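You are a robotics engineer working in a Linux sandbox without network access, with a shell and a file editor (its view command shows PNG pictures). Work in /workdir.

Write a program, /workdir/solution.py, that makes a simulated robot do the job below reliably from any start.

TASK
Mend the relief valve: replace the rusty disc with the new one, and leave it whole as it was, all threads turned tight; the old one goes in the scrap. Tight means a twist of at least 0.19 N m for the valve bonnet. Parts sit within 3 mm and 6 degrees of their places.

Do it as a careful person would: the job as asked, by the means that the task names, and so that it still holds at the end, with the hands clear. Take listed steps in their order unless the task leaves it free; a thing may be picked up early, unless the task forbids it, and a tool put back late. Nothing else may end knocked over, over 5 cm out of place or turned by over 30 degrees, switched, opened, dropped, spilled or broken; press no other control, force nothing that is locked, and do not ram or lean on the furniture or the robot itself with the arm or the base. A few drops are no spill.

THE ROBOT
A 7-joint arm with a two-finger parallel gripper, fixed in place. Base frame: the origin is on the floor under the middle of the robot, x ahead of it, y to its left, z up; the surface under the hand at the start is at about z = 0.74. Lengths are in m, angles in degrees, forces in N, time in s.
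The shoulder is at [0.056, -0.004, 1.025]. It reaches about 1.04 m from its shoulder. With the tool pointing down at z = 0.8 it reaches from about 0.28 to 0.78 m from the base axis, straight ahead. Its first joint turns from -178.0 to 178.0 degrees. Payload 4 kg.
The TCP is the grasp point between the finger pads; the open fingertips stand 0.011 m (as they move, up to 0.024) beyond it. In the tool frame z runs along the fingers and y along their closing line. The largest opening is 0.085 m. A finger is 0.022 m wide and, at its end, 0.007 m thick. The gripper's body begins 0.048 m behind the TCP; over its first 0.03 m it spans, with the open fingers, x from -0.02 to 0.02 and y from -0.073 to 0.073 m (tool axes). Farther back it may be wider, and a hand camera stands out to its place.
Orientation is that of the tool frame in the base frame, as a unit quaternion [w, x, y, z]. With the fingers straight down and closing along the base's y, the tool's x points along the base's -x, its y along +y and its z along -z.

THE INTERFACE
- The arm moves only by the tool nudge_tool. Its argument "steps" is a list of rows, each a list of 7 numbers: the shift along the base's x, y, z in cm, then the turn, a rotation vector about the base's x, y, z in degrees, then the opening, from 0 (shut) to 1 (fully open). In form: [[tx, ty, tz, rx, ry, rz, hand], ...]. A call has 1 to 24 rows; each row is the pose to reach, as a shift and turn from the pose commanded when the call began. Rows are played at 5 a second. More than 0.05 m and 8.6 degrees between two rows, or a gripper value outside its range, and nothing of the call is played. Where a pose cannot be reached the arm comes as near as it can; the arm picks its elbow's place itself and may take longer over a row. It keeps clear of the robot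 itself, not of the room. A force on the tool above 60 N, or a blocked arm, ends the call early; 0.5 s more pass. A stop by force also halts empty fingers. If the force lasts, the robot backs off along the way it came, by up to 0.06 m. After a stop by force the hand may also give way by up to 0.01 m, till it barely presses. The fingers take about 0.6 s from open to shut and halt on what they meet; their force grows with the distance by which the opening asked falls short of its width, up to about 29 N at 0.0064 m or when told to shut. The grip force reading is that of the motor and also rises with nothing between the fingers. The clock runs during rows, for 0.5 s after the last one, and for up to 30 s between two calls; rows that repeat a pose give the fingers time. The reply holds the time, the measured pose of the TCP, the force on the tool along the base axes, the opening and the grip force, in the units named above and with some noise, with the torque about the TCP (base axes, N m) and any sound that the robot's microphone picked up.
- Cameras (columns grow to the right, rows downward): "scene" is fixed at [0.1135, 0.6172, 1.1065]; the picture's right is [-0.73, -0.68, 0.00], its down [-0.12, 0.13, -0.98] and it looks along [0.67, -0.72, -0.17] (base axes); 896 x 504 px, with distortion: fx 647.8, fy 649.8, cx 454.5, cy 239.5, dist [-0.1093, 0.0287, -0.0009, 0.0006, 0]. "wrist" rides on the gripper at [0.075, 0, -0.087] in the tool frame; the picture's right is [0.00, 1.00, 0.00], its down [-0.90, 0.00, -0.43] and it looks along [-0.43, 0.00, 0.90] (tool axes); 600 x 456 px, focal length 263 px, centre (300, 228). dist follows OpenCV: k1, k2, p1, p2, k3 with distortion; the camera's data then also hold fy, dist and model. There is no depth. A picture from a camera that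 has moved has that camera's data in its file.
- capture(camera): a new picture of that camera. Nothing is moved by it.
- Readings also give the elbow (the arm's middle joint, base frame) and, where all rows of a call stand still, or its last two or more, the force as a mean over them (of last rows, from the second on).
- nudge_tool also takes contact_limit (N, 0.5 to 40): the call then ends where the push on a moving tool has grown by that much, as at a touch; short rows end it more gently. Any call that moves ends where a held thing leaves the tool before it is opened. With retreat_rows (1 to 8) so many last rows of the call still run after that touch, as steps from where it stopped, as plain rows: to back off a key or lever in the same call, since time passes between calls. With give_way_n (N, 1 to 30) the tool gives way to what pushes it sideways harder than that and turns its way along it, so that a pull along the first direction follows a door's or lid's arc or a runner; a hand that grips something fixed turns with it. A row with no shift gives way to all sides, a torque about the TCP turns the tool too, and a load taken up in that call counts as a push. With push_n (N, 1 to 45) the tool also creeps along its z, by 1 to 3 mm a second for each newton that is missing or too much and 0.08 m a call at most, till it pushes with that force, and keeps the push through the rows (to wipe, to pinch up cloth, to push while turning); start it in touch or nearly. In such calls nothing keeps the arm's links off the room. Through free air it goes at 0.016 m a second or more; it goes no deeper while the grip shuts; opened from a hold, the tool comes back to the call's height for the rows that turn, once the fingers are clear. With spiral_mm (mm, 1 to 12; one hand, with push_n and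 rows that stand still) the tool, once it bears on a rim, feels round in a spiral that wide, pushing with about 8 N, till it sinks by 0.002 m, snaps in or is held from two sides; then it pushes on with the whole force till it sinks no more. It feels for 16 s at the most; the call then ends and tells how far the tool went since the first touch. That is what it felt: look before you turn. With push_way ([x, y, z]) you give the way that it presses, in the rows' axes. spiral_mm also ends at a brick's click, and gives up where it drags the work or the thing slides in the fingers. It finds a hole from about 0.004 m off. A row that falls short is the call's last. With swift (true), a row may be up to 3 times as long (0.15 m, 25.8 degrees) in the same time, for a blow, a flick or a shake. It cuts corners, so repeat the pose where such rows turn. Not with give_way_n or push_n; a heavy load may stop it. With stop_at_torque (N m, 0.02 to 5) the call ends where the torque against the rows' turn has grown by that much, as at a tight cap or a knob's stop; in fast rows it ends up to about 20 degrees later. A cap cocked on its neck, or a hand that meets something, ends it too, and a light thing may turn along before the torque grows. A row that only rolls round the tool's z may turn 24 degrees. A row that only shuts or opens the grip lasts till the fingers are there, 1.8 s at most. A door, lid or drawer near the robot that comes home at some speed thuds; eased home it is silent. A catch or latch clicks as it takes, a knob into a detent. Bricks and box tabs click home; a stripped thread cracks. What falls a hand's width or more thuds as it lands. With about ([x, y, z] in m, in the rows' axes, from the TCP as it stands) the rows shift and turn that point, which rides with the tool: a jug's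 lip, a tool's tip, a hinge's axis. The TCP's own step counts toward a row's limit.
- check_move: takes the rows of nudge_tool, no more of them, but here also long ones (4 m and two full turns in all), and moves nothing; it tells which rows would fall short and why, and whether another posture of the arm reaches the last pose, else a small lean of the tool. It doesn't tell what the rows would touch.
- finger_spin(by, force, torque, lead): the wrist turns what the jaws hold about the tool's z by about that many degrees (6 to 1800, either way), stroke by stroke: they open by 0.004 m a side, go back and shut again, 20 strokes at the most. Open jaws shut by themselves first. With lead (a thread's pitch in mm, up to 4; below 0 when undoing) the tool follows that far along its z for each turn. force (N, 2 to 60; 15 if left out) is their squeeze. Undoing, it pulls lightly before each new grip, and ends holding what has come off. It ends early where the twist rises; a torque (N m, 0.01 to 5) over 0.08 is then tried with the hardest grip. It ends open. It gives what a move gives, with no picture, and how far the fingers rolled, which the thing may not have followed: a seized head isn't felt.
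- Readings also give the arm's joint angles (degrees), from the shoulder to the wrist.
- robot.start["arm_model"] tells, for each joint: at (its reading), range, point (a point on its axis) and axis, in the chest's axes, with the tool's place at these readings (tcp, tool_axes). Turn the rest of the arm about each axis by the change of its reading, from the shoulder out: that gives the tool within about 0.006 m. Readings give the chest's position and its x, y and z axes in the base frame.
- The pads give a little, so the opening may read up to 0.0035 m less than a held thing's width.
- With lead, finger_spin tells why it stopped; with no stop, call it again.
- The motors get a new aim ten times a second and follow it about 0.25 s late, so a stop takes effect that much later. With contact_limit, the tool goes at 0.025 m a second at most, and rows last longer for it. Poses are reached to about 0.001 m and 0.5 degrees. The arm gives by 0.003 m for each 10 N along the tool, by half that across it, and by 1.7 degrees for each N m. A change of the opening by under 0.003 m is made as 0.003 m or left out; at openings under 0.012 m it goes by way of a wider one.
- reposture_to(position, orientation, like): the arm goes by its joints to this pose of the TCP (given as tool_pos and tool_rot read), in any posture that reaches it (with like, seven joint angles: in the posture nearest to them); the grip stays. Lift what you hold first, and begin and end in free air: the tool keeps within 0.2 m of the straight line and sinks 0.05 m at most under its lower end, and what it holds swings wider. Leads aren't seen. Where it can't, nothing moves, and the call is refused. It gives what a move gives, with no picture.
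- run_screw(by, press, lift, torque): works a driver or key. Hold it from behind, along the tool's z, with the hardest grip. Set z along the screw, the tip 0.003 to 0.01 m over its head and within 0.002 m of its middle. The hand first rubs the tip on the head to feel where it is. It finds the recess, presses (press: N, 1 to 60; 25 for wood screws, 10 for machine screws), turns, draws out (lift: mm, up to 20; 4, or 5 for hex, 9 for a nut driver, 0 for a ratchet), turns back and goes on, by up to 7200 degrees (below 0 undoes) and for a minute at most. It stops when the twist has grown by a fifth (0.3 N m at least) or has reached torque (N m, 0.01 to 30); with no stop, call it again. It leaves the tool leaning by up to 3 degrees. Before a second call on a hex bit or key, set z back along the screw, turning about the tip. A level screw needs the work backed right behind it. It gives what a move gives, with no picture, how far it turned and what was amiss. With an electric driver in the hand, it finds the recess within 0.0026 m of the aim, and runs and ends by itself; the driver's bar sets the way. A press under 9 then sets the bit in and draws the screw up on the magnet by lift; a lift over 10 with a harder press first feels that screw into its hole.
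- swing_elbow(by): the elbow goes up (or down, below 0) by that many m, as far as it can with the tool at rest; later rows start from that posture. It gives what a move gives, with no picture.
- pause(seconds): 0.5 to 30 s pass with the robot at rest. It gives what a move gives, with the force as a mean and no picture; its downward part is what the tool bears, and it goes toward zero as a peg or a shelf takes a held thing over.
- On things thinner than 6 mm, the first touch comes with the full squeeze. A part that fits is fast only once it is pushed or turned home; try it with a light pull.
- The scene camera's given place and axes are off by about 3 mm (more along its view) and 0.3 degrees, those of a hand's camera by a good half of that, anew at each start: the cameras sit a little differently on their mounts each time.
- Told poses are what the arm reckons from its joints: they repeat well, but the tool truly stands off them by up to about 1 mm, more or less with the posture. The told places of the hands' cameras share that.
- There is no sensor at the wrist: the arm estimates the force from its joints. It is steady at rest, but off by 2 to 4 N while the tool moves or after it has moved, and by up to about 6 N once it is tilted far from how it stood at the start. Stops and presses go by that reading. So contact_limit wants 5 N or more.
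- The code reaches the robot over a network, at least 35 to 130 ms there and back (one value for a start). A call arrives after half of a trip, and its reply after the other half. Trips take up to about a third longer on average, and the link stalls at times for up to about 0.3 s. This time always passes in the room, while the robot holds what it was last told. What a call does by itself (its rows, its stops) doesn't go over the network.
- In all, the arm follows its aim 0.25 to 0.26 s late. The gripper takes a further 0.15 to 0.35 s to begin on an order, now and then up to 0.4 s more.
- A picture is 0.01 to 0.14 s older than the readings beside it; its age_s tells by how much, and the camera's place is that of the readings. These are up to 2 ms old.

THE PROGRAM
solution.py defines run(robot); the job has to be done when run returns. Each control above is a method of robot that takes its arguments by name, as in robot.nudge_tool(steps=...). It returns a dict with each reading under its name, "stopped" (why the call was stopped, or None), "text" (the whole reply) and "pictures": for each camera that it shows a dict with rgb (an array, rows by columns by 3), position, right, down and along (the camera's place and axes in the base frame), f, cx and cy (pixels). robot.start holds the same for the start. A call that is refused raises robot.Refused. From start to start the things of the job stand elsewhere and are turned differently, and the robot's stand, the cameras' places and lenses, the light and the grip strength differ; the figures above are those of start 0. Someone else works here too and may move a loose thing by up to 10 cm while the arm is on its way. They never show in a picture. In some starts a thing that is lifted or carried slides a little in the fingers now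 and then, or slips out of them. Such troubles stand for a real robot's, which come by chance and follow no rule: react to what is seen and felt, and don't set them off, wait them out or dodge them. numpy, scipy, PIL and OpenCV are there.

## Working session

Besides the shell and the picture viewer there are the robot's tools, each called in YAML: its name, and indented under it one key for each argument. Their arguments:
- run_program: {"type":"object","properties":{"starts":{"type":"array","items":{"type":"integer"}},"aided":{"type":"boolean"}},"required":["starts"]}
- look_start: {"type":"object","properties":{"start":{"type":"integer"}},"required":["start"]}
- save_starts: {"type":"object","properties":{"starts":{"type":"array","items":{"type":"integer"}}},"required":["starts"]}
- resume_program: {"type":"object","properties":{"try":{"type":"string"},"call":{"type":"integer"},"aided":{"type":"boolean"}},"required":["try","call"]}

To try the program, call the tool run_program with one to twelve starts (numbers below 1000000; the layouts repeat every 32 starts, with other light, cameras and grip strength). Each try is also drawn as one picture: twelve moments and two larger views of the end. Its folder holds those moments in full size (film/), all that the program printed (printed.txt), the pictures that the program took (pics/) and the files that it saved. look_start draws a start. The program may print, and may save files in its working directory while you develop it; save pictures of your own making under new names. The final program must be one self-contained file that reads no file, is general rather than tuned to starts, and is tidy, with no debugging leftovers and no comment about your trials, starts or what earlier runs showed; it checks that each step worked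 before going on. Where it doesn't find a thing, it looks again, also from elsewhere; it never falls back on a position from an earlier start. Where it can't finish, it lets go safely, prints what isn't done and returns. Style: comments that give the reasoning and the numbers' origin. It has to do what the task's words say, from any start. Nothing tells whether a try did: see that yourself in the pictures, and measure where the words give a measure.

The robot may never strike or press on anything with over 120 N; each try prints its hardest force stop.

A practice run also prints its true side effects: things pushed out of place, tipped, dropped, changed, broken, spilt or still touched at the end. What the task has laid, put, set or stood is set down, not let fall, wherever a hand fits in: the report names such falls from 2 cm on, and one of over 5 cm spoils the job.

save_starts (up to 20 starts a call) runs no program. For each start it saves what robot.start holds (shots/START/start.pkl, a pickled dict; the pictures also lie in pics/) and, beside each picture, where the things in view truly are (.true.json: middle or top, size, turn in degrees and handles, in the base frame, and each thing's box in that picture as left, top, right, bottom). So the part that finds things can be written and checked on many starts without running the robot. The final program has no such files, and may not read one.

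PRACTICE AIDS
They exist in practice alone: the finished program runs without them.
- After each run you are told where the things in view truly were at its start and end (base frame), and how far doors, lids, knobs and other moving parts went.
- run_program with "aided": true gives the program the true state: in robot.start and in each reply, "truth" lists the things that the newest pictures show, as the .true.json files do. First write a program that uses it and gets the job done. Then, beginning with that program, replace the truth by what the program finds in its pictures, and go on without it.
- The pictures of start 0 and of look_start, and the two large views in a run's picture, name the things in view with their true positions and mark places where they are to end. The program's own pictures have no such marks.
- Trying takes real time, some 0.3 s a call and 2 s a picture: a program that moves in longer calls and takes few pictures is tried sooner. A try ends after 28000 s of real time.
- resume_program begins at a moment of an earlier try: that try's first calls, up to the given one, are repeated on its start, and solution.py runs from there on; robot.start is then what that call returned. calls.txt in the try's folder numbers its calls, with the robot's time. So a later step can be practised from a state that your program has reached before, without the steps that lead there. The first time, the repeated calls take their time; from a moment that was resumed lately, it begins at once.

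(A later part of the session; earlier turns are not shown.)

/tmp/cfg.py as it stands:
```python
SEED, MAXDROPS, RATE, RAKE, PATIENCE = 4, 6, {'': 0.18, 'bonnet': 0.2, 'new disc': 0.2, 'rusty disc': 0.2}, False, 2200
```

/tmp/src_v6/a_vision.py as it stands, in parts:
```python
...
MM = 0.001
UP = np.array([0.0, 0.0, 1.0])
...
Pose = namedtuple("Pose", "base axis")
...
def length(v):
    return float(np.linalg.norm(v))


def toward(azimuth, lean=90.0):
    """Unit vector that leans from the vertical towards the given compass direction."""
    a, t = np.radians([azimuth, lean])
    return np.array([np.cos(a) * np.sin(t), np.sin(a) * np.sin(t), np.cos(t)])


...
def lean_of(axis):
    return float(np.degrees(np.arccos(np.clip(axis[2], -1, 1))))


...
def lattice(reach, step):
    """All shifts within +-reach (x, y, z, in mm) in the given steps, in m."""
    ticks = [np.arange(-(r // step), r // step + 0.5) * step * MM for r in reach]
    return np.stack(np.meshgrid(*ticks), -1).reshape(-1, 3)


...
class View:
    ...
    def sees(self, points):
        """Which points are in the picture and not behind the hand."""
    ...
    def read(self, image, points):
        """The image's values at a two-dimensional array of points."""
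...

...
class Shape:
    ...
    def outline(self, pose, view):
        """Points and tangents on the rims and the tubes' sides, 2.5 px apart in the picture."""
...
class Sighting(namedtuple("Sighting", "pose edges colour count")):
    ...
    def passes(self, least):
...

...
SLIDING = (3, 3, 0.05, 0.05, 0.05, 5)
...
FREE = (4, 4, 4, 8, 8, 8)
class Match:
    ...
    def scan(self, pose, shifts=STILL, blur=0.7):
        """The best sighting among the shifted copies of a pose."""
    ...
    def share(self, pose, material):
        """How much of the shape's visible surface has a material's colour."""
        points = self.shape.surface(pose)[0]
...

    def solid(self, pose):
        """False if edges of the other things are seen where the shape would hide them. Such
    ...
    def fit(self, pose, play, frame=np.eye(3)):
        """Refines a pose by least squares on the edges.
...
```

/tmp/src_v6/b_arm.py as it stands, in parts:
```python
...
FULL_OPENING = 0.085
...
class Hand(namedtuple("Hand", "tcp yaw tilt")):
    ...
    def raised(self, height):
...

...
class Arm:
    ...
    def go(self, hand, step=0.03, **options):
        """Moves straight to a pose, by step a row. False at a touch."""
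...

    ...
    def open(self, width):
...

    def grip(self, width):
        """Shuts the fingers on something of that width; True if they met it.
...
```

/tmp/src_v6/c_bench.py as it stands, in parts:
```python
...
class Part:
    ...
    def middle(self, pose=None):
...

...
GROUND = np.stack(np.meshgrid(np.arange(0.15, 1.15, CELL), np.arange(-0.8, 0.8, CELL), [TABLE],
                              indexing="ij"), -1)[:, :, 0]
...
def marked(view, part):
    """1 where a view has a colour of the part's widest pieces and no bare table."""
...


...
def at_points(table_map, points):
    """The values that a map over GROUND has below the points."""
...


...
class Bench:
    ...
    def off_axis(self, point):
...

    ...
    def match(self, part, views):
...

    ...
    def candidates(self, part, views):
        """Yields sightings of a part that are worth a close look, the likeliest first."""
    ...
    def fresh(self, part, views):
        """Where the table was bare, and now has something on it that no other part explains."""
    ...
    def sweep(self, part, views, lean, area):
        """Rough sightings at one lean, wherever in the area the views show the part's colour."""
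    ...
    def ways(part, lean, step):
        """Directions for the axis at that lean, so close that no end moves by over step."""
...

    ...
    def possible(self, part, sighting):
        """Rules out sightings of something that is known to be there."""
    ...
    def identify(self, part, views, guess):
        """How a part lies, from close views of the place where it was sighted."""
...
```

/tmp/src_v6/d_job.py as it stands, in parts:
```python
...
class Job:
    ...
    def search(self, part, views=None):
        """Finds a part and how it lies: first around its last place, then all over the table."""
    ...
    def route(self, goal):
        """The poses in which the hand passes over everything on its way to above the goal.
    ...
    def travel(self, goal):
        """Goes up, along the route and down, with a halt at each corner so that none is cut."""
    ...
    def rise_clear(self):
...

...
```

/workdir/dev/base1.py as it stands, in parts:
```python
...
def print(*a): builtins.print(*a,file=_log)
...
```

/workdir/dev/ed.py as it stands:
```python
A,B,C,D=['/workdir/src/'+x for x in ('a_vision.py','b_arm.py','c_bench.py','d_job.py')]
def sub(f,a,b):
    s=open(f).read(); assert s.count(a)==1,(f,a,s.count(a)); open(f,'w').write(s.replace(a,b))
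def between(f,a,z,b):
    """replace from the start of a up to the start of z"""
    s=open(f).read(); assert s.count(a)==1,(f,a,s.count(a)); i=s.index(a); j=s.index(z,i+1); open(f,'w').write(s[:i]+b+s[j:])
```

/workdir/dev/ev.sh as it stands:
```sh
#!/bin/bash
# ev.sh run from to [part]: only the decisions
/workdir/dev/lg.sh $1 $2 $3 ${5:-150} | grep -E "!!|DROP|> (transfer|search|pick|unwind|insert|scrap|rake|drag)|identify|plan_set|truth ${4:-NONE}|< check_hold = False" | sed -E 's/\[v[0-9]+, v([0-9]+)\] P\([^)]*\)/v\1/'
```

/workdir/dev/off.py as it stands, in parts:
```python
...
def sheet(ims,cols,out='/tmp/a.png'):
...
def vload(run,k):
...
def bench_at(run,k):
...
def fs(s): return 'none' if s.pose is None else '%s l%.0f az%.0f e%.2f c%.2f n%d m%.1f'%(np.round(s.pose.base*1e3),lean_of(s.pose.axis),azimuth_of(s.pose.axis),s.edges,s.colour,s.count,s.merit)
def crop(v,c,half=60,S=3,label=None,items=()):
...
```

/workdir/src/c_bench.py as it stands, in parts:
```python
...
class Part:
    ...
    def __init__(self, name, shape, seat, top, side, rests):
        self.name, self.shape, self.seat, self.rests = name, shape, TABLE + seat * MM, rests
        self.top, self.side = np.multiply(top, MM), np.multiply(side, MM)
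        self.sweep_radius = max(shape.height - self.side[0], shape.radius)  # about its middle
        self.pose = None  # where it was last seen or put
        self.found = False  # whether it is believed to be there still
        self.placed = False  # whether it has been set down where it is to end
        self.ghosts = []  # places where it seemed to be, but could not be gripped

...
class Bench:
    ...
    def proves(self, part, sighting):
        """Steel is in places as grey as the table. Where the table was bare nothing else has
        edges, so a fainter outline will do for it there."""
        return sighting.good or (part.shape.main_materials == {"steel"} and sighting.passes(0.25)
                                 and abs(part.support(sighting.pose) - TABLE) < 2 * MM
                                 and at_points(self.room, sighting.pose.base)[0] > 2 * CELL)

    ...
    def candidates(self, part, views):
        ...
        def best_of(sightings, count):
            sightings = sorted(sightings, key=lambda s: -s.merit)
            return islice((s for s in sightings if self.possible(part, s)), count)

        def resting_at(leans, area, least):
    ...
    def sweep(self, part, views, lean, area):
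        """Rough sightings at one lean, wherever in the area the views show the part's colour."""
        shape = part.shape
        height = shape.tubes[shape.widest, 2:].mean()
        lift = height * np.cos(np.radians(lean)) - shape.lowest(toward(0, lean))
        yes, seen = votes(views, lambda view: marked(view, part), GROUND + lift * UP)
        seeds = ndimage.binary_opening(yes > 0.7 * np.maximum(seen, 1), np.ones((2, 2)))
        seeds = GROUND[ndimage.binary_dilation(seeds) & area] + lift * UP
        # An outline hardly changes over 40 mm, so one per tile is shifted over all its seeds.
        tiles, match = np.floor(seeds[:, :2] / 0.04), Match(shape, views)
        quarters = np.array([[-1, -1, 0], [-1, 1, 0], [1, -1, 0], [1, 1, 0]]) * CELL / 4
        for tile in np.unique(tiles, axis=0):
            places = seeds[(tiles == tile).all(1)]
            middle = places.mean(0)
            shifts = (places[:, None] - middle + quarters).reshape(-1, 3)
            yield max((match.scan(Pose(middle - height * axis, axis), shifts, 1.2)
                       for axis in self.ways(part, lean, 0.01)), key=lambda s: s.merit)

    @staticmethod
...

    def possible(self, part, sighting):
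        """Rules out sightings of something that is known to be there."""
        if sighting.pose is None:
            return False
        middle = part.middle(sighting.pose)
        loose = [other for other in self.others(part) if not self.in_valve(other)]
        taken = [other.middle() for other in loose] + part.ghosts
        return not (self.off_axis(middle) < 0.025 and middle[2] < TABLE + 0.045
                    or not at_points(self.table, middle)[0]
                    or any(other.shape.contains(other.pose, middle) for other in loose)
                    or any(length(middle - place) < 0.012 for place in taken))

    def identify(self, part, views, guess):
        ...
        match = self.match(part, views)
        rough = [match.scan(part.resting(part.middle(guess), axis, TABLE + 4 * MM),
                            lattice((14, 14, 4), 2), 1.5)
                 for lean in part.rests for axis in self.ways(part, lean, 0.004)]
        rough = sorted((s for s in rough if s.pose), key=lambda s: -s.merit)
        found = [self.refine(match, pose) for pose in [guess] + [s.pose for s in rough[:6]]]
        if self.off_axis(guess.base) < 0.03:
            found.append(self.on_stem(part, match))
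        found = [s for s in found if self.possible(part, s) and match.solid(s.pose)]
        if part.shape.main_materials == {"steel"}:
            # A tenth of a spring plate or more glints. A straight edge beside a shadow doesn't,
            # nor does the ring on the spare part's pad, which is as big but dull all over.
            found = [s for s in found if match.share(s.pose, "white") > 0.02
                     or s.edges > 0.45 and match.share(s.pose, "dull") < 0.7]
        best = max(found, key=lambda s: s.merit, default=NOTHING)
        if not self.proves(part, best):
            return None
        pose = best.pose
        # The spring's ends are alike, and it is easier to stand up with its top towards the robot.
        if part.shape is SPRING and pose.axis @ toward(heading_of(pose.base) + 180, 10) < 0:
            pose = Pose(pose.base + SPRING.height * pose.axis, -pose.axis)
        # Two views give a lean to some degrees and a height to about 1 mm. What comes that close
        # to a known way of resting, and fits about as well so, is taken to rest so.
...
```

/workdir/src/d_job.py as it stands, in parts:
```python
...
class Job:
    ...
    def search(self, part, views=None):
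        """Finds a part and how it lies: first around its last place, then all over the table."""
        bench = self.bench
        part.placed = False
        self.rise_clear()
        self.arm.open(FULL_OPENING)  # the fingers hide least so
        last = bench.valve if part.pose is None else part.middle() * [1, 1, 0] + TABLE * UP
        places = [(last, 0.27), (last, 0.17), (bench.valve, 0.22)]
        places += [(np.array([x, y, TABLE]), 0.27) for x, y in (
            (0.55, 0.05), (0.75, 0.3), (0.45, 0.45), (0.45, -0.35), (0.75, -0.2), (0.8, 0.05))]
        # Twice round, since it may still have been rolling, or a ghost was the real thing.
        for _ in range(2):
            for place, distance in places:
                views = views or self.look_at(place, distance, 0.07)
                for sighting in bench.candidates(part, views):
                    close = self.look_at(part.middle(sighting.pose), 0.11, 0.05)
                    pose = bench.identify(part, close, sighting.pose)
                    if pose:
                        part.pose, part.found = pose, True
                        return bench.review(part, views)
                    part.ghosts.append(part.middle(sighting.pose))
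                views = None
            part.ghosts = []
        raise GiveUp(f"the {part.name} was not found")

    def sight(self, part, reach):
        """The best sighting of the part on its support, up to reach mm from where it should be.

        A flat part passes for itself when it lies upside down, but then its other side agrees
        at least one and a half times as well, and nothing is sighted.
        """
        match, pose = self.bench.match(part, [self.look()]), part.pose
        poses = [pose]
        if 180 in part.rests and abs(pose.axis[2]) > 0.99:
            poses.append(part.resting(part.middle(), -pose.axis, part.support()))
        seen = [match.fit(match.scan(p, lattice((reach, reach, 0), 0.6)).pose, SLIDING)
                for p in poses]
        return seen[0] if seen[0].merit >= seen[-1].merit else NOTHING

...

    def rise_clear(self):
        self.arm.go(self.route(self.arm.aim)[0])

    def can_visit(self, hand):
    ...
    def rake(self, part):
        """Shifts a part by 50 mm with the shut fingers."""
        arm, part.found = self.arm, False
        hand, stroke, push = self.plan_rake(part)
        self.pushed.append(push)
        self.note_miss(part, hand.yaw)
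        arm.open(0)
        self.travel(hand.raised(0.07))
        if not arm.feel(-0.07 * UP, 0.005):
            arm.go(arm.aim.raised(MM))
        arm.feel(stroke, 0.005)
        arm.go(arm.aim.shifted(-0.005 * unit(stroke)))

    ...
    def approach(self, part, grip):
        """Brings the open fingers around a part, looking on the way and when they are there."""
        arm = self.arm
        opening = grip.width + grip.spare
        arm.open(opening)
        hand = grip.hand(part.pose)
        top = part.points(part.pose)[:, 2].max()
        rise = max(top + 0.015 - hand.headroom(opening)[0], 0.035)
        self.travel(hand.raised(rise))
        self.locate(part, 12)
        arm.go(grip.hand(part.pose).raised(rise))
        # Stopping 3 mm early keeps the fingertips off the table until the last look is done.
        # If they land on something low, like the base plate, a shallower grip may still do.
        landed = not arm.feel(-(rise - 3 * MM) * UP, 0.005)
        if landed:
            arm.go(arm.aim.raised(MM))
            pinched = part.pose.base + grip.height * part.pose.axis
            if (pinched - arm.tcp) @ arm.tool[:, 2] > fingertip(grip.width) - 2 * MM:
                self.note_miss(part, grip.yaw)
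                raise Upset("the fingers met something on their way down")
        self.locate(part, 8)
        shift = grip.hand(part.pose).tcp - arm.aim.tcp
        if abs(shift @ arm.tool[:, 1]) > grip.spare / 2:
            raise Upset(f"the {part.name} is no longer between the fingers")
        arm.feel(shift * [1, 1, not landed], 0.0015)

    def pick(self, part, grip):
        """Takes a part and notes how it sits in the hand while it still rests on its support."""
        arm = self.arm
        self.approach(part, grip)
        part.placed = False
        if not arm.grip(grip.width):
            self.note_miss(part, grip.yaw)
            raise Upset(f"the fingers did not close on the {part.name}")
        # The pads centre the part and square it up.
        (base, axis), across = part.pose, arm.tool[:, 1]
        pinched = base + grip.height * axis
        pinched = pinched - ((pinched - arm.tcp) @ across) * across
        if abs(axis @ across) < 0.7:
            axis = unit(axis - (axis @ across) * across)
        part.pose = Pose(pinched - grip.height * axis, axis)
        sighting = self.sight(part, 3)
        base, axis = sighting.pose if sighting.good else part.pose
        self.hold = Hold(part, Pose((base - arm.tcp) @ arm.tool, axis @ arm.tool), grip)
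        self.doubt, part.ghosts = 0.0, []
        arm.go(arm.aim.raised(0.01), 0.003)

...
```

View /tmp/a.png

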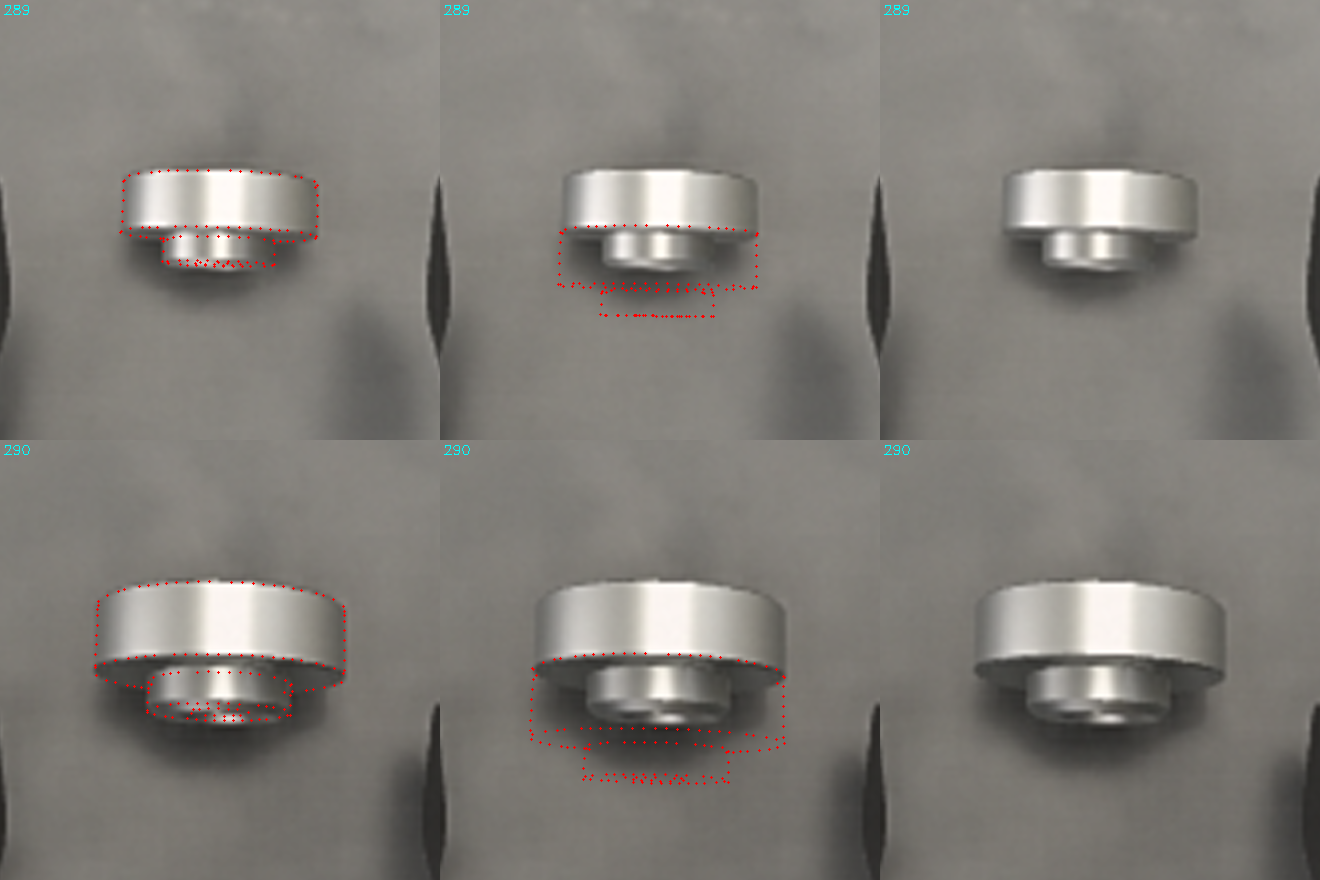

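```bash
cd /workdir && python3 - <<'E'
exec(open('dev/ed.py').read())
sub(D,'''    def rise_clear(self):
        self.arm.go(self.route(self.arm.aim)[0])
''','''    def make_ready(self, opening):
        """Lifts the empty hand clear of everything, and only then sets its opening."""
        self.arm.go(self.route(self.arm.aim)[0])
        self.arm.open(opening)
''')
sub(D,'''        self.rise_clear()
        self.arm.open(FULL_OPENING)  # the fingers hide least so
''','''        self.make_ready(FULL_OPENING)  # the fingers hide least so
''')
sub(D,'''        arm.open(0)
        self.travel(hand.raised(0.07))''','''        self.make_ready(0)
        self.travel(hand.raised(0.07))''')
sub(D,'''        opening = grip.width + grip.spare
        arm.open(opening)
        hand = grip.hand(part.pose)''','''        opening = grip.width + grip.spare
        self.make_ready(opening)
        hand = grip.hand(part.pose)''')
sub(D,'''        seen = [match.fit(match.scan(p, lattice((reach, reach, 0), 0.6)).pose, SLIDING)
                for p in poses]
''','''        # What lies on its side may roll, but stays put lengthwise, where its shadow looks like it.
        shifts = lattice((reach, reach, 0), 0.6)
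        shifts = shifts[np.abs(shifts @ pose.axis) < 3 * MM]
        seen = [match.fit(match.scan(p, shifts).pose, SLIDING) for p in poses]
''')
sub(D,'''        self.doubt, part.ghosts = 0.0, []
''','''        self.doubt, self.misses, part.ghosts = 0.0, [], []
''')
E
grep -n "rise_clear" src/*.py dev/*.py
cat /tmp/t18.py
cat > /tmp/t31.py <<'E'
exec(open('/workdir/dev/off.py').read())
run='021_start50'; ims=[]
for k in (78,79,96,97):
    v=vload(run,k); ims.append(crop(v,[0.637,0.188,0.766],55,4))
sheet(ims,2)
E
python3 /tmp/t31.py; dev/ev.sh 021_start50 480 760 | head -70
```

```text
exec(open('/workdir/dev/off.py').read())
def cands(run,name,k1,k2):
    vs=[vload(run,k) for k in (k1,k2)]; b=bench_at(run,k1); p=[p for p in b.parts if p.name==name][0]
    print(run,name,k1,[(t['centre'],t['tilt']) for v in vs for t in v.truth if t['name']==name][:1])
    t0=time.process_time()
    for s in b.candidates(p,vs):
        print('   ',fs(s),'centre',np.round((s.pose.base+p.shape.height/2*s.pose.axis)*1e3),'%.1fs'%(time.process_time()-t0),flush=True); t0=time.process_time()
        p.ghosts.append(p.middle(s.pose))
    print('    end %.1fs'%(time.process_time()-t0))
a=sys.argv
cands(a[1],a[2],int(a[3]),int(a[4]))
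 503.0 > transfer lower spring plate valve
 503.0 > pick lower spring plate G(yaw 26 tilt 0 pinch [ 0. 0. 19.6] spare 22)
 520.1 > insert
 525.0 DROP lower spring plate [0.668 0.2046 0.9221]
 525.0 !! Upset travel DROP lower spring plate
 525.0 > recover DROP lower spring plate
 528.9 > search lower spring plate
 547.6 < identify lower spring plate v81 = None
 558.3 < identify lower spring plate v83 = None
 569.8 < identify lower spring plate v85 = None
 582.5 < identify lower spring plate v87 = None
 593.9 < identify lower spring plate v89 = None
 608.3 < identify lower spring plate v91 = None
 618.7 < identify lower spring plate v93 = None
 632.1 < identify lower spring plate v95 = None
 650.5 < identify lower spring plate v99 = None
 663.5 < identify lower spring plate v101 = None
 674.1 < identify lower spring plate v103 = None
 685.7 < identify lower spring plate v105 = None
 699.6 < identify lower spring plate v107 = None
 709.6 < identify lower spring plate v109 = None
 731.2 < identify lower spring plate v113 = None
 744.8 < identify lower spring plate v115 = None
 759.3 < identify lower spring plate v117 = None
```

View /tmp/a.png

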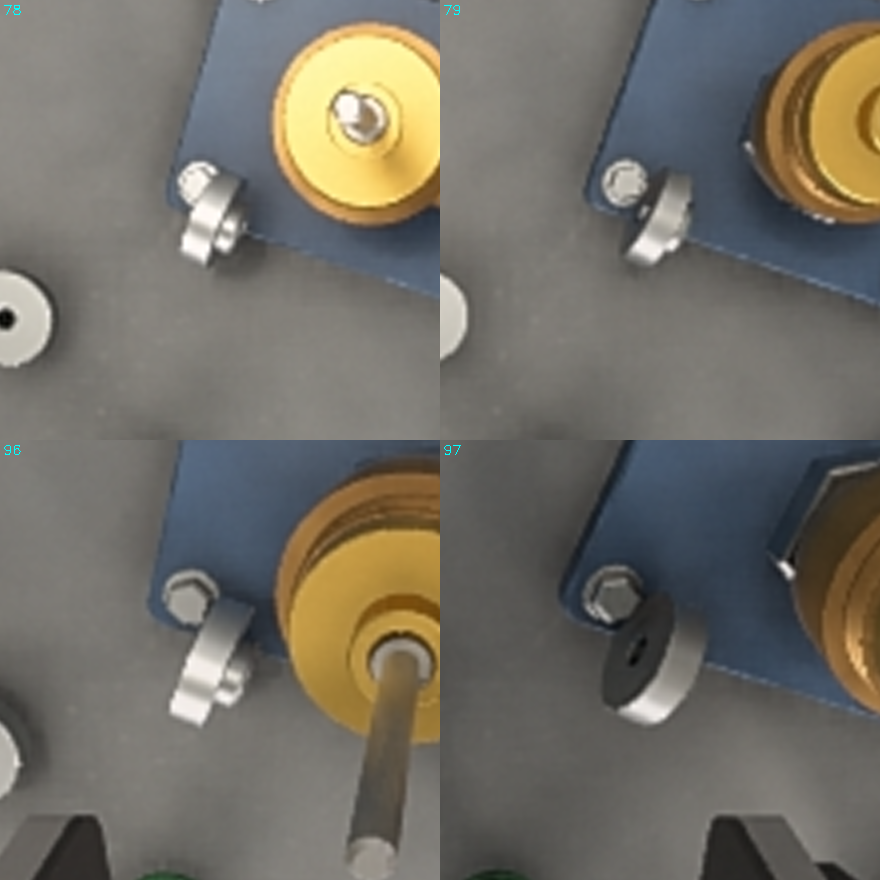

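```bash
cd /workdir && python3 /tmp/t18.py 021_start50 "lower spring plate" 78 79 & cd /workdir && python3 /tmp/t18.py 021_start50 "lower spring plate" 96 97 > /tmp/o2.txt; wait; cat /tmp/o2.txt
python3 - <<'E'
exec(open('/workdir/dev/ed.py').read())
sub(C,'''            shifts = (places[:, None] - middle + quarters).reshape(-1, 3)
''','''            shifts = (places[:, None] - middle + quarters).reshape(-1, 3)
            if self.off_axis(middle) < 0.09:  # here it may lie on the 10 mm thick base plate
                shifts = np.vstack([shifts, shifts + 10 * MM * UP])
''')
E
echo ----; python3 /tmp/t18.py 021_start50 "lower spring plate" 78 79 & cd /workdir && python3 /tmp/t18.py 021_start50 "lower spring plate" 96 97 > /tmp/o2.txt; wait; cat /tmp/o2.txt
```

```text
021_start50 lower spring plate 78 []
    [577. -21. 756.] l90 az-36 e0.13 c0.68 n72 m-0.4 centre [583. -25. 756.] 1.6s
    [565. -31. 756.] l90 az72 e0.18 c0.81 n102 m-0.2 centre [567. -24. 756.] 0.3s
    [ 438. -132.  756.] l90 az-108 e0.10 c1.00 n13 m-0.3 centre [ 436. -138.  756.] 0.3s
    [ 933. -132.  756.] l90 az-108 e0.46 c1.00 n27 m1.3 centre [ 931. -138.  756.] 0.4s
    [730. -21. 742.] l1 az94 e0.39 c1.00 n139 m2.2 centre [730. -21. 749.] 0.7s
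    [634. 148. 753.] l87 az180 e0.43 c0.95 n113 m2.3 centre [627. 148. 753.] 2.4s
    [634. 113. 753.] l84 az-180 e0.38 c0.93 n115 m1.8 centre [627. 113. 754.] 0.0s
    [735. 135. 755.] l106 az-178 e0.37 c0.82 n108 m1.4 centre [728. 135. 753.] 2.5s
    end 0.0s
021_start50 lower spring plate 96 []
    [583. 129. 756.] l90 az108 e0.14 c0.87 n92 m-0.5 centre [581. 136. 756.] 1.7s
    [643.  -4. 756.] l90 az144 e0.23 c0.94 n95 m0.3 centre [637.   0. 756.] 0.4s
    [573.  -3. 756.] l90 az-144 e0.26 c0.98 n32 m0.3 centre [567.  -8. 756.] 0.3s
    [ 461. -126.  754.] l180 az0 e0.11 c0.96 n16 m-0.4 centre [ 461. -126.  747.] 0.2s
    [730. -20. 742.] l1 az59 e0.40 c0.97 n113 m2.1 centre [730. -20. 749.] 0.6s
    [776.  -4. 756.] l91 az178 e0.41 c1.00 n80 m1.8 centre [769.  -4. 755.] 2.3s
    [739. 193. 765.] l91 az180 e0.32 c0.76 n160 m1.2 centre [732. 193. 764.] 0.0s
    end 2.6s
----
021_start50 lower spring plate 78 []
    [577. -21. 756.] l90 az-36 e0.13 c0.68 n72 m-0.4 centre [583. -25. 756.] 1.7s
    [565. -31. 756.] l90 az72 e0.18 c0.81 n102 m-0.2 centre [567. -24. 756.] 0.4s
    [ 438. -132.  756.] l90 az-108 e0.10 c1.00 n13 m-0.3 centre [ 436. -138.  756.] 0.4s
    [ 933. -132.  756.] l90 az-108 e0.46 c1.00 n27 m1.3 centre [ 931. -138.  756.] 0.4s
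    [730. -21. 742.] l1 az94 e0.39 c1.00 n139 m2.2 centre [730. -21. 749.] 0.7s
    [634. 148. 753.] l87 az180 e0.43 c0.95 n113 m2.3 centre [627. 148. 753.] 2.3s
    [634. 113. 753.] l84 az-180 e0.38 c0.93 n115 m1.8 centre [627. 113. 754.] 0.0s
    [732. 168. 782.] l107 az180 e0.34 c0.88 n118 m1.3 centre [725. 168. 780.] 2.8s
    end 0.0s
021_start50 lower spring plate 96 []
    [583. 129. 756.] l90 az108 e0.14 c0.87 n92 m-0.5 centre [581. 136. 756.] 1.8s
    [643.  -4. 756.] l90 az144 e0.23 c0.94 n95 m0.3 centre [637.   0. 756.] 0.4s
    [573.  -3. 756.] l90 az-144 e0.26 c0.98 n32 m0.3 centre [567.  -8. 756.] 0.5s
    [ 461. -126.  754.] l180 az0 e0.11 c0.96 n16 m-0.4 centre [ 461. -126.  747.] 0.4s
    [730. -20. 742.] l1 az59 e0.40 c0.97 n113 m2.1 centre [730. -20. 749.] 0.6s
    [776.  -4. 756.] l91 az178 e0.41 c1.00 n80 m1.8 centre [769.  -4. 755.] 2.4s
    [739. 193. 765.] l91 az180 e0.32 c0.76 n160 m1.2 centre [732. 193. 764.] 0.0s
    end 2.7s
```

```bash
cd /workdir && cat > /tmp/t32.py <<'E'
exec(open('/workdir/dev/off.py').read())
run='021_start50'; ims=[]
for ks in ((78,79),(96,97)):
    vs=[vload(run,k) for k in ks]; b=bench_at(run,ks[0]); p=b.stack[1]; m=b.match(p,vs)
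    print('valve',b.valve*1e3)
    c=np.array([0.637,0.188,0.766])
    r=max((m.scan(Pose(c-0.007*a,a),lattice((4,4,4),1)) for a in b.ways(p,90,0.003)),key=lambda s:s.merit)
    s=m.fit(r.pose,FREE); print(fs(r),'|',fs(s),'white',m.share(s.pose,'white'),'solid',m.solid(s.pose),'possible',b.possible(p,s), 'table',at_points(b.table,c))
    sw=sorted(b.sweep(p,vs,90,b.table),key=lambda s:-s.merit)
    print(len(sw))
    for q in sw[:14]: print('   ',fs(q),b.possible(p,q),'white %.2f'%m.share(q.pose,'white'))
    print([fs(q) for q in sw if q.pose and length(p.middle(q.pose)-c)<0.02])
    for v in vs:
        ims.append(crop(v,c,100,2,items=[(m,s.pose)]+[(m,q.pose) for q in sw[:6]]))
        mk=marked(v,p); v2=copy(v); v2.rgb=(np.dstack([mk]*3)*255).astype(np.uint8); ims.append(crop(v2,c,100,2))
sheet(ims,4)
E
python3 /tmp/t32.py
```

```text
valve [679.38 149.35 740.  ]
[638. 195. 766.] l90 az-95 e0.28 c0.99 n106 m0.8 | [638. 195. 765.] l90 az-97 e0.26 c0.99 n107 m0.6 white 0.34110691236413043 solid True possible True table [1.]
57
    [634. 146. 756.] l90 az180 e0.47 c0.98 n111 m2.8 True white 0.00
    [634. 159. 756.] l90 az180 e0.41 c0.99 n111 m2.2 True white 0.00
    [634. 111. 756.] l90 az180 e0.38 c0.96 n118 m1.9 True white 0.00
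    [ 624. -176.  756.] l90 az180 e0.50 c0.75 n65 m1.8 True white 0.00
    [ 930. -129.  756.] l90 az-108 e0.46 c1.00 n29 m1.4 True white 0.47
    [727. -14. 756.] l90 az-72 e0.33 c1.00 n86 m1.2 True white 0.00
    [583.  82. 756.] l90 az108 e0.33 c0.90 n110 m1.2 True white 0.00
    [595. 256. 756.] l90 az36 e0.31 c1.00 n111 m1.2 True white 0.03
    [739. 126. 756.] l90 az180 e0.32 c0.95 n109 m1.2 True white 0.00
    [739. 116. 756.] l90 az180 e0.32 c0.93 n106 m1.1 True white 0.00
    [699.  -9. 756.] l90 az180 e0.32 c0.92 n96 m1.1 True white 0.00
    [609.  56. 756.] l90 az0 e0.31 c0.88 n108 m1.0 True white 0.00
    [704.  -1. 756.] l90 az180 e0.31 c0.85 n98 m0.9 True white 0.01
    [712. 151. 766.] l90 az0 e0.33 c0.67 n99 m0.9 True white 0.00
['[637. 191. 756.] l90 az-72 e0.21 c0.93 n103 m0.1']
valve [679.38 149.35 740.  ]
[638. 196. 767.] l90 az-95 e0.31 c0.93 n147 m1.3 | [638. 195. 766.] l90 az-96 e0.34 c0.91 n147 m1.5 white 0.2421875 solid True possible True table [1.]
54
    [776.  -4. 756.] l90 az180 e0.44 c1.00 n76 m2.1 True white 0.00
    [733.  -9. 756.] l90 az-108 e0.42 c1.00 n66 m1.8 True white 0.00
    [586. 251. 756.] l90 az180 e0.32 c1.00 n118 m1.4 False white 0.24
    [776.   1. 756.] l90 az180 e0.36 c0.82 n90 m1.3 True white 0.00
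    [595.  89. 756.] l90 az108 e0.34 c1.00 n78 m1.2 True white 0.00
    [727. 189. 756.] l90 az0 e0.27 c0.89 n157 m0.8 True white 0.00
    [610. 134. 756.] l90 az108 e0.28 c0.88 n97 m0.7 True white 0.00
    [741. 199. 756.] l90 az180 e0.25 c0.93 n164 m0.6 True white 0.00
    [736. 106. 756.] l90 az180 e0.28 c0.64 n150 m0.6 True white 0.00
    [711.  -1. 756.] l90 az180 e0.27 c0.73 n120 m0.5 True white 0.01
    [595. 143. 756.] l90 az-72 e0.26 c0.97 n73 m0.5 True white 0.00
    [689. -11. 756.] l90 az0 e0.26 c0.81 n102 m0.5 True white 0.00
    [573.  -3. 756.] l90 az-144 e0.26 c0.98 n32 m0.3 True white 0.00
    [632.  -3. 756.] l90 az-36 e0.24 c1.00 n41 m0.3 True white 0.00
['[639. 191. 756.] l90 az0 e0.18 c0.64 n156 m-0.2', '[638. 196. 766.] l90 az-108 e0.16 c0.93 n131 m-0.5']
```

View /tmp/a.png

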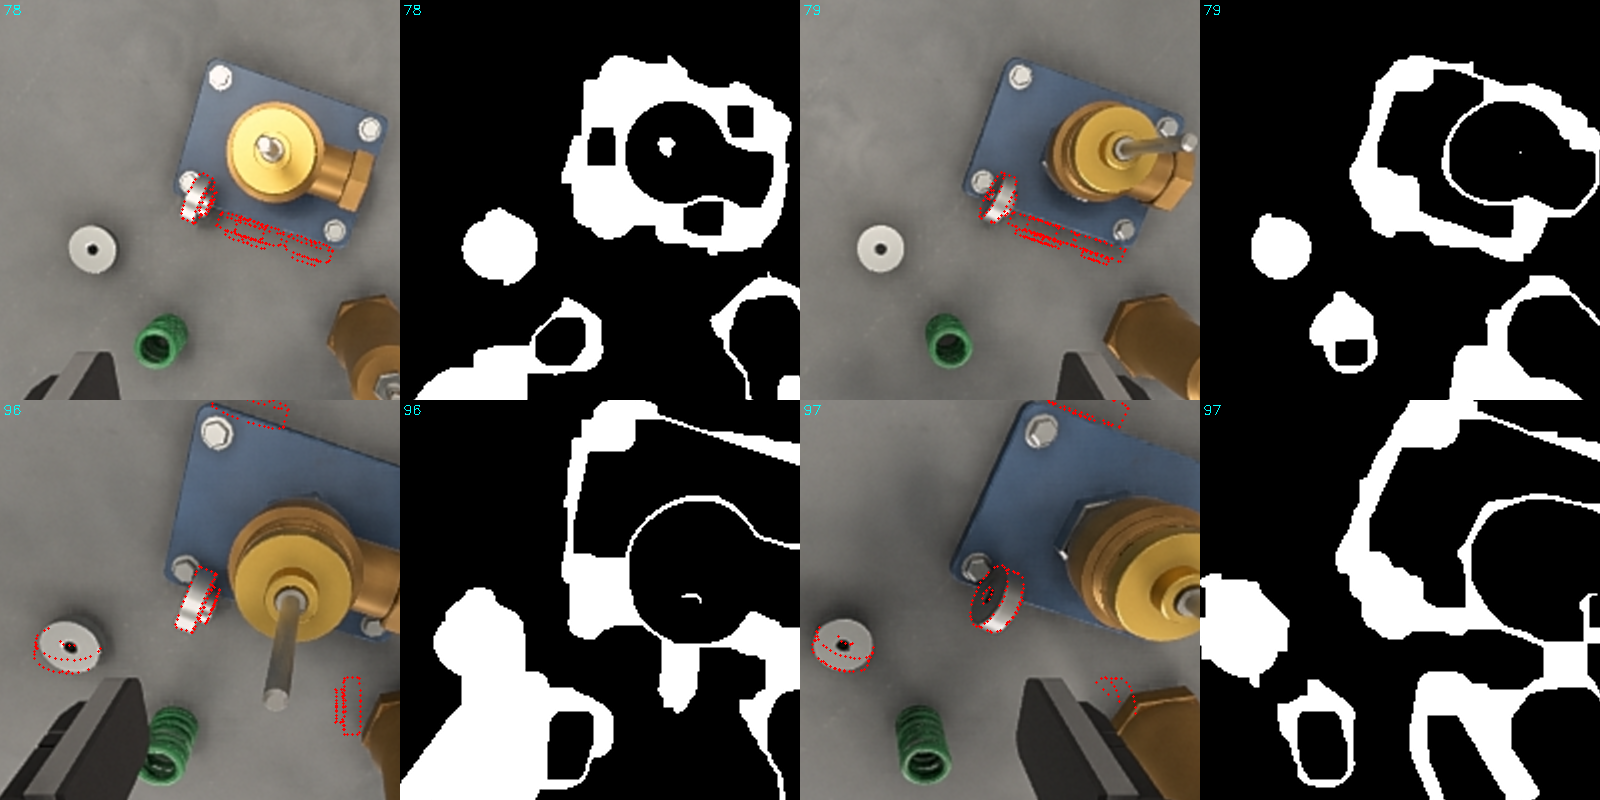

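```bash
cd /workdir && ls runs | tr '\n' ' ' | cut -c1-1500; cat > /tmp/t33.py <<'E'
# rank of the true place among candidates, for the first views of every past search
exec(open('/workdir/dev/off.py').read())
from multiprocessing import Pool
def cases(run):
    L=open('/workdir/runs/%s/log.txt'%run).read().split('\n'); out=[]; cur=None
    for l in L:
        m=re.search(r'> search (.*?)( \[v|$)',l)
        if m: cur=dict(run=run,name=m[1],views=None) if not m[2] else None
        m=re.search(r'< look_at = \[v(\d+), v(\d+)\]',l)
        if m and cur and not cur['views']: cur['views']=(int(m[1]),int(m[2]))
        m=re.search(r'< identify .*= P\(\[([^\]]*)\] lean ([\d.]+) az (-?\d+)\)',l)
        if m and cur and cur['views']:
            cur['pose']=(np.array([float(x) for x in m[1].split()]),toward(float(m[3]),float(m[2]))); out.append(cur); cur=None
    return out
def one(c):
    run=c['run']; vs=[vload(run,k) for k in c['views']]; b=bench_at(run,c['views'][0]); p=[p for p in b.parts if p.name==c['name']][0]
    t=p.middle(Pose(*c['pose'])); seen=[bool(v.sees(t[None])[0]) for v in vs]; t0=time.process_time(); n=0; hit=None
    for s in b.candidates(p,vs):
        n+=1
        if length((p.middle(s.pose)-t)[:2])<0.02: hit=n; break
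        p.ghosts.append(p.middle(s.pose))
    return '%s %-18s v%d lean %3.0f off %3.0f seen %d : hit %s of %d  %.0fs'%(run,c['name'],c['views'][0],lean_of(c['pose'][1]),b.off_axis(t)*1e3,sum(seen),hit,n,time.process_time()-t0),hit,n
if __name__=='__main__':
    runs=[r.split('/')[-1] for pat in sys.argv[2:] for r in sorted(glob.glob('/workdir/runs/'+pat)) if glob.glob(r+'/v012.pkl')]
    cs=[c for r in runs for c in cases(r) if sys.argv[1] in c['name']]
    seen=set(); cs=[c for c in cs if not (k:=(c['run'],c['name'],tuple(np.round(c['pose'][0]*50)),round(lean_of(c['pose'][1])/30))) in seen and not seen.add(k)]
    with Pool(2) as P: R=P.map(one,cs,1)
    for r in R:
        if r[1]!=1: print(r[0])
    print(len(R),'cases; first',sum(r[1]==1 for r in R),'missed',sum(r[1] is None for r in R),'junk',sum(r[2]-(r[1] is not None) for r in R))
E
time OMP_NUM_THREADS=1 python3 /tmp/t33.py plate '01[4-9]_*' '02*_*'
```

```text
003_start3 004_start3 005_start3 006_start11 006_start3 007_start0 007_start1 007_start19 007_start2 007_start4 007_start9 008_start0 008_start1 008_start10 008_start12 008_start19 008_start2 008_start4 008_start5 008_start6 008_start7 008_start8 008_start9 009_start0 009_start2 010_start2 011_start2 012_start1 012_start12 012_start19 012_start3 012_start5 012_start7 012_start8 012_start9 013_start0 014_start12 014_start13 014_start14 014_start15 014_start16 014_start5 015_start13 015_start17 015_start18 015_start20 015_start21 015_start22 016_start17 016_start22 016_start23 016_start24 016_start25 016_start26 017_start22 017_start25 017_start27 017_start28 017_start29 017_start30 018_start31 018_start32 018_start33 018_start34 018_start36 018_start38 018_start42 018_start43 019_start22 019_start28 019_start29 019_start35 019_start39 019_start41 020_start44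 020_start46 020_start48 020_start51 020_start55 020_start58 020_start65 020_start66 021_start45 021_start47 021_start48 021_start49 021_start50 021_start52 021_start53 021_start54 
014_start13 upper spring plate v16 lean   0 off 178 seen 2 : hit 4 of 4  2s
015_start22 upper spring plate v100 lean 180 off 212 seen 1 : hit None of 6  6s
015_start22 upper spring plate v123 lean  90 off 232 seen 0 : hit None of 6  6s
015_start22 upper spring plate v160 lean  90 off 176 seen 2 : hit None of 4  5s
015_start22 upper spring plate v195 lean  90 off 255 seen 2 : hit None of 8  6s
016_start26 lower spring plate v175 lean   0 off 197 seen 2 : hit 2 of 2  2s
017_start25 lower spring plate v125 lean  90 off 169 seen 2 : hit 2 of 2  1s
017_start25 lower spring plate v134 lean   0 off 216 seen 2 : hit 3 of 3  1s
017_start25 lower spring plate v158 lean   0 off   0 seen 0 : hit None of 6  5s
017_start27 upper spring plate v125 lean   0 off  52 seen 2 : hit 2 of 2  2s
017_start28 lower spring plate v33 lean  90 off 177 seen 2 : hit None of 7  7s
017_start28 lower spring plate v51 lean   7 off   1 seen 0 : hit None of 4  4s
017_start30 lower spring plate v62 lean  90 off 151 seen 2 : hit 2 of 2  1s
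017_start30 lower spring plate v75 lean  90 off 160 seen 2 : hit 2 of 2  1s
020_start51 upper spring plate v123 lean   0 off 296 seen 2 : hit 2 of 2  2s
020_start65 lower spring plate v66 lean   0 off 178 seen 2 : hit 4 of 4  2s
020_start65 upper spring plate v112 lean   0 off  57 seen 2 : hit 5 of 5  3s
021_start50 lower spring plate v78 lean  92 off  59 seen 2 : hit None of 8  7s
75 cases; first 57 missed 8 junk 67
real	1m14.099s
user	2m24.182s
sys	0m0.761s
```

```bash
cd /workdir && python3 - <<'E'
exec(open('/workdir/dev/ed.py').read())
sub(C,'''            return islice((s for s in sightings if self.possible(part, s)), count)
''','''            return islice((s for s in sightings if self.possible(part, s, match)), count)
''')
sub(C,'''    def possible(self, part, sighting):
        """Rules out sightings of something that is known to be there."""
        if sighting.pose is None:
            return False
''','''    def possible(self, part, sighting, match):
        """Rules out sightings of something that is known to be there, or that isn't steel."""
        if sighting.pose is None:
            return False
        # A tenth or more of a spring plate glints, unless it shows a flat face, which has a
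        # clear outline. A straight edge beside a shadow doesn't glint, nor does the ring on the
        # spare part's pad, which is as big as a plate but dull all over.
        if part.steel and match.share(sighting.pose, "white") < 0.02 and not (
                abs(sighting.pose.axis[2]) > 0.9 and sighting.edges > 0.33
                and match.share(sighting.pose, "dull") < 0.7):
            return False
''')
between(C,'''        found = [s for s in found if self.possible(part, s) and match.solid(s.pose)]
''','''        best = max(found''','''        found = [s for s in found if self.possible(part, s, match) and match.solid(s.pose)]
''')
sub(C,'''        return sighting.good or (part.shape.main_materials == {"steel"} and sighting.passes(0.25)''','''        return sighting.good or (part.steel and sighting.passes(0.25)''')
sub(C,'''        self.sweep_radius = max(''','''        self.steel = shape.main_materials == {"steel"}
        self.sweep_radius = max(''')
E
time OMP_NUM_THREADS=1 python3 /tmp/t33.py plate '01[4-9]_*' '02*_*'; cat /tmp/t20.py
```

```text
014_start13 upper spring plate v16 lean   0 off 178 seen 2 : hit None of 3  6s
015_start22 upper spring plate v123 lean  90 off 232 seen 0 : hit None of 4  6s
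015_start22 upper spring plate v160 lean  90 off 176 seen 2 : hit None of 3  5s
015_start22 upper spring plate v195 lean  90 off 255 seen 2 : hit None of 3  6s
017_start25 lower spring plate v125 lean  90 off 169 seen 2 : hit None of 3  8s
017_start25 lower spring plate v158 lean   0 off   0 seen 0 : hit None of 3  5s
017_start28 lower spring plate v33 lean  90 off 177 seen 2 : hit None of 6  7s
017_start28 lower spring plate v37 lean  90 off 174 seen 2 : hit None of 3  5s
017_start28 lower spring plate v51 lean   7 off   1 seen 0 : hit None of 2  5s
017_start30 lower spring plate v62 lean  90 off 151 seen 2 : hit None of 5  7s
017_start30 lower spring plate v75 lean  90 off 160 seen 2 : hit None of 3  5s
020_start65 upper spring plate v112 lean   0 off  57 seen 2 : hit 2 of 2  3s
021_start50 lower spring plate v78 lean  92 off  59 seen 2 : hit 2 of 2  5s
75 cases; first 62 missed 11 junk 40
exec(open('/workdir/dev/off.py').read())
import os
for run in sys.argv[1:]:
    txt=open('runs/%s/log.txt'%run).read(); n=0
    for m in re.finditer(r'< identify (\w+ spring plate) \[v(\d+), v(\d+)\] P\(\[([^\]]*)\] lean ([\d.]+) az ([-\d]+)\) = (.*) cpu',txt):
        name,k1,k2=m.group(1),int(m.group(2)),int(m.group(3)); g=np.array(list(map(float,m.group(4).split())))
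        b=bench_at(run,k1); vs=[vload(run,k) for k in (k1,k2)]; p=[p for p in b.parts if p.name==name][0]
        po=b.identify(p,vs,Pose(g,toward(float(m.group(6)),float(m.group(5)))))
        if po is None: continue
        M=b.match(p,vs); s=M.scan(po)
        each=[b.match(p,[v]).scan(po) for v in vs]
        print(run,name[:5],k1,fs(s),'each',['%.2f/%d'%(e.edges,e.count) for e in each],'sup %.1f'%(1e3*(p.support(po)-TABLE)),flush=True)
        ims=[crop(v,p.middle(po),45,2,'%s %d'%(run[2:3]+run[9:],v.no),[(M,po)] if i else []) for i,v in ((0,vs[0]),(1,vs[0]),(1,vs[1]))]
        cv2.imwrite('/tmp/pl/%s_%03d.png'%(run,k1),np.hstack(ims)[...,::-1])
real	1m22.549s
user	2m42.257s
sys	0m0.902s
```

```bash
cd /workdir && cat > /tmp/t34.py <<'E'
exec(open('/tmp/t33.py').read().split("if __name__")[0])
ims=[]
for a in sys.argv[1:]:
    run,k=a.split(':'); c=[c for c in cases(run) if c['views'][0]==int(k)][0]
    vs=[vload(run,k) for k in c['views']]; b=bench_at(run,c['views'][0]); p=[p for p in b.parts if p.name==c['name']][0]
    po=Pose(*c['pose']); t=p.middle(po); m=b.match(p,vs); s=m.fit(m.scan(po,lattice((6,6,0),1)).pose,SLIDING)
    fr=b.fresh(p,vs); near=np.linalg.norm((GROUND-t)[...,:2],axis=2)<0.025
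    print(a,fs(s),'white %.2f dull %.2f'%(m.share(s.pose,'white'),m.share(s.pose,'dull')),'fresh cells',(fr&near).sum(),'room %.3f'%at_points(b.room,t)[0])
    ims+=[crop(vs[0],t,45,2,a[2:3]+a[9:]),crop(vs[1],t,45,2)]
sheet(ims,6)
E
python3 /tmp/t34.py 014_start13:16 015_start22:160 015_start22:195 017_start25:125 017_start28:33 017_start28:37 017_start30:62 017_start30:75 015_start22:100
```

```text
014_start13:16 [731. -70. 736.] l0 az-95 e0.40 c1.00 n100 m2.0 white 0.00 dull 0.98 fresh cells 0 room 0.000
015_start22:160 [829. -18. 760.] l90 az-4 e0.38 c0.90 n96 m1.6 white 0.24 dull 0.29 fresh cells 0 room 0.000
015_start22:195 [847. 237. 750.] l90 az-4 e0.44 c1.00 n97 m2.4 white 0.76 dull 0.06 fresh cells 0 room 0.000
017_start25:125 [507.  -5. 756.] l90 az32 e0.12 c1.00 n50 m-0.5 white 0.00 dull 0.63 fresh cells 22 room 0.105
017_start28:33 [513.  87. 756.] l90 az57 e0.15 c1.00 n53 m-0.4 white 0.00 dull 0.38 fresh cells 21 room 0.106
017_start28:37 [513. 110. 775.] l90 az-160 e0.21 c0.95 n123 m0.1 white 0.00 dull 0.79 fresh cells 37 room 0.110
017_start30:62 [537. 209. 762.] l90 az60 e0.21 c1.00 n105 m0.1 white 0.00 dull 0.78 fresh cells 16 room 0.081
017_start30:75 [533. 227. 774.] l90 az-149 e0.29 c1.00 n134 m1.0 white 0.00 dull 0.62 fresh cells 28 room 0.091
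015_start22:100 [479. -17. 752.] l180 az-63 e0.41 c1.00 n37 m1.3 white 0.35 dull 0.16 fresh cells 25 room 0.140
```

View /tmp/a.png

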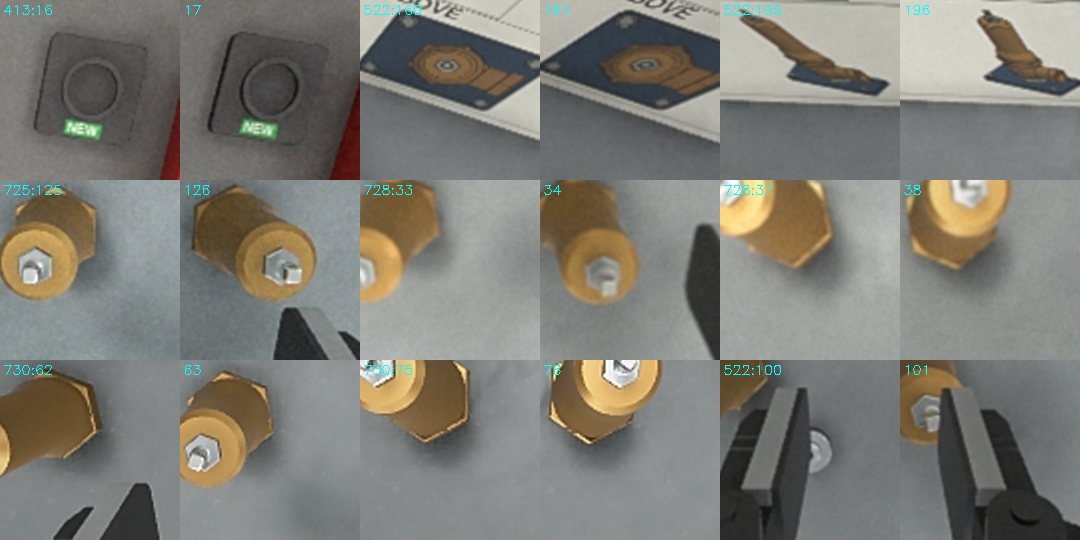

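```bash
cd /workdir && cat > /tmp/t35.py <<'E'
exec(open('/workdir/dev/off.py').read())
from multiprocessing import Pool
def one(a):
    run,name,k1,k2,g,lean,az,old=a
    b=bench_at(run,k1); vs=[vload(run,k) for k in (k1,k2)]; p=[p for p in b.parts if p.name==name][0]
    po=b.identify(p,vs,Pose(g,toward(az,lean)))
    if po is None: return (run,k1,None,old,crop(vs[0],g,45,2,run[1:3]+run[9:]+' %d no'%k1))
    M=b.match(p,vs); s=M.scan(po)
    return (run,k1,'%s white %.2f dull %.2f'%(fs(s),M.share(po,'white'),M.share(po,'dull')),old,crop(vs[0],p.middle(po),45,2,run[1:3]+run[9:]+' %d'%k1,[(M,po)]))
A=[]
for pat in sys.argv[1:]:
  for r in sorted(glob.glob('/workdir/runs/'+pat)):
    run=r.split('/')[-1]; txt=open(r+'/log.txt').read()
    for m in re.finditer(r'< identify (\w+ spring plate) \[v(\d+), v(\d+)\] P\(\[([^\]]*)\] lean ([\d.]+) az ([-\d]+)\) = (.*) cpu',txt):
        A.append((run,m[1],int(m[2]),int(m[3]),np.array(list(map(float,m[4].split()))),float(m[5]),float(m[6]),m[7]!='None'))
with Pool(2) as P: R=P.map(one,A,4)
ims=[]
for r in R:
    if bool(r[2])!=r[3] or r[2] and 'white 0.0' in r[2]: print(r[:4]); ims.append(r[4])
print(len(R),sum(bool(r[2]) for r in R)); sheet(ims[:60],8)
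E
time OMP_NUM_THREADS=1 python3 /tmp/t35.py '01[89]_*' '02*_*'
```

```text
('020_start46', 40, '[523. 151. 740.] l0 az-115 e0.60 c1.00 n270 m6.5 white 0.09 dull 0.23', True)
('021_start47', 40, '[587. 109. 740.] l0 az-122 e0.55 c1.00 n267 m5.7 white 0.08 dull 0.30', True)
145 52
real	1m23.002s
user	2m43.356s
sys	0m0.572s
```

View /tmp/a.png

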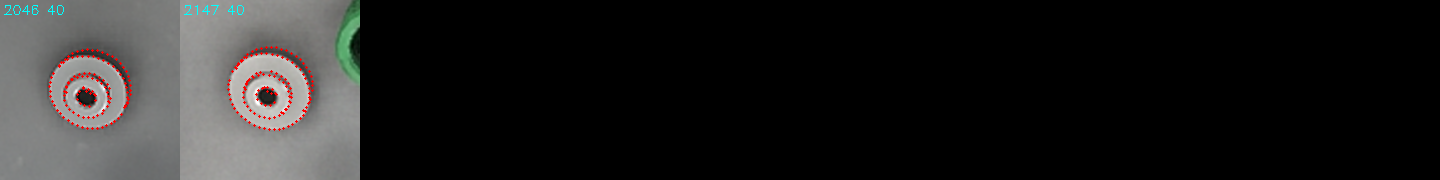

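```bash
cd /workdir && cp -r src /tmp/src_v7 && cat dev/build.sh && dev/build.sh dev/harness.py dev/drops.py /tmp/cfg.py && python3 -c "import ast;ast.parse(open('solution.py').read())"
```

```text
#!/bin/bash
# build.sh [extra files...] : solution.py = program (+ dev extras)
cd /workdir && cat src/a_vision.py src/b_arm.py src/c_bench.py src/d_job.py "$@" > solution.py && python3 -m py_compile solution.py && wc -l solution.py
2126 solution.py
```

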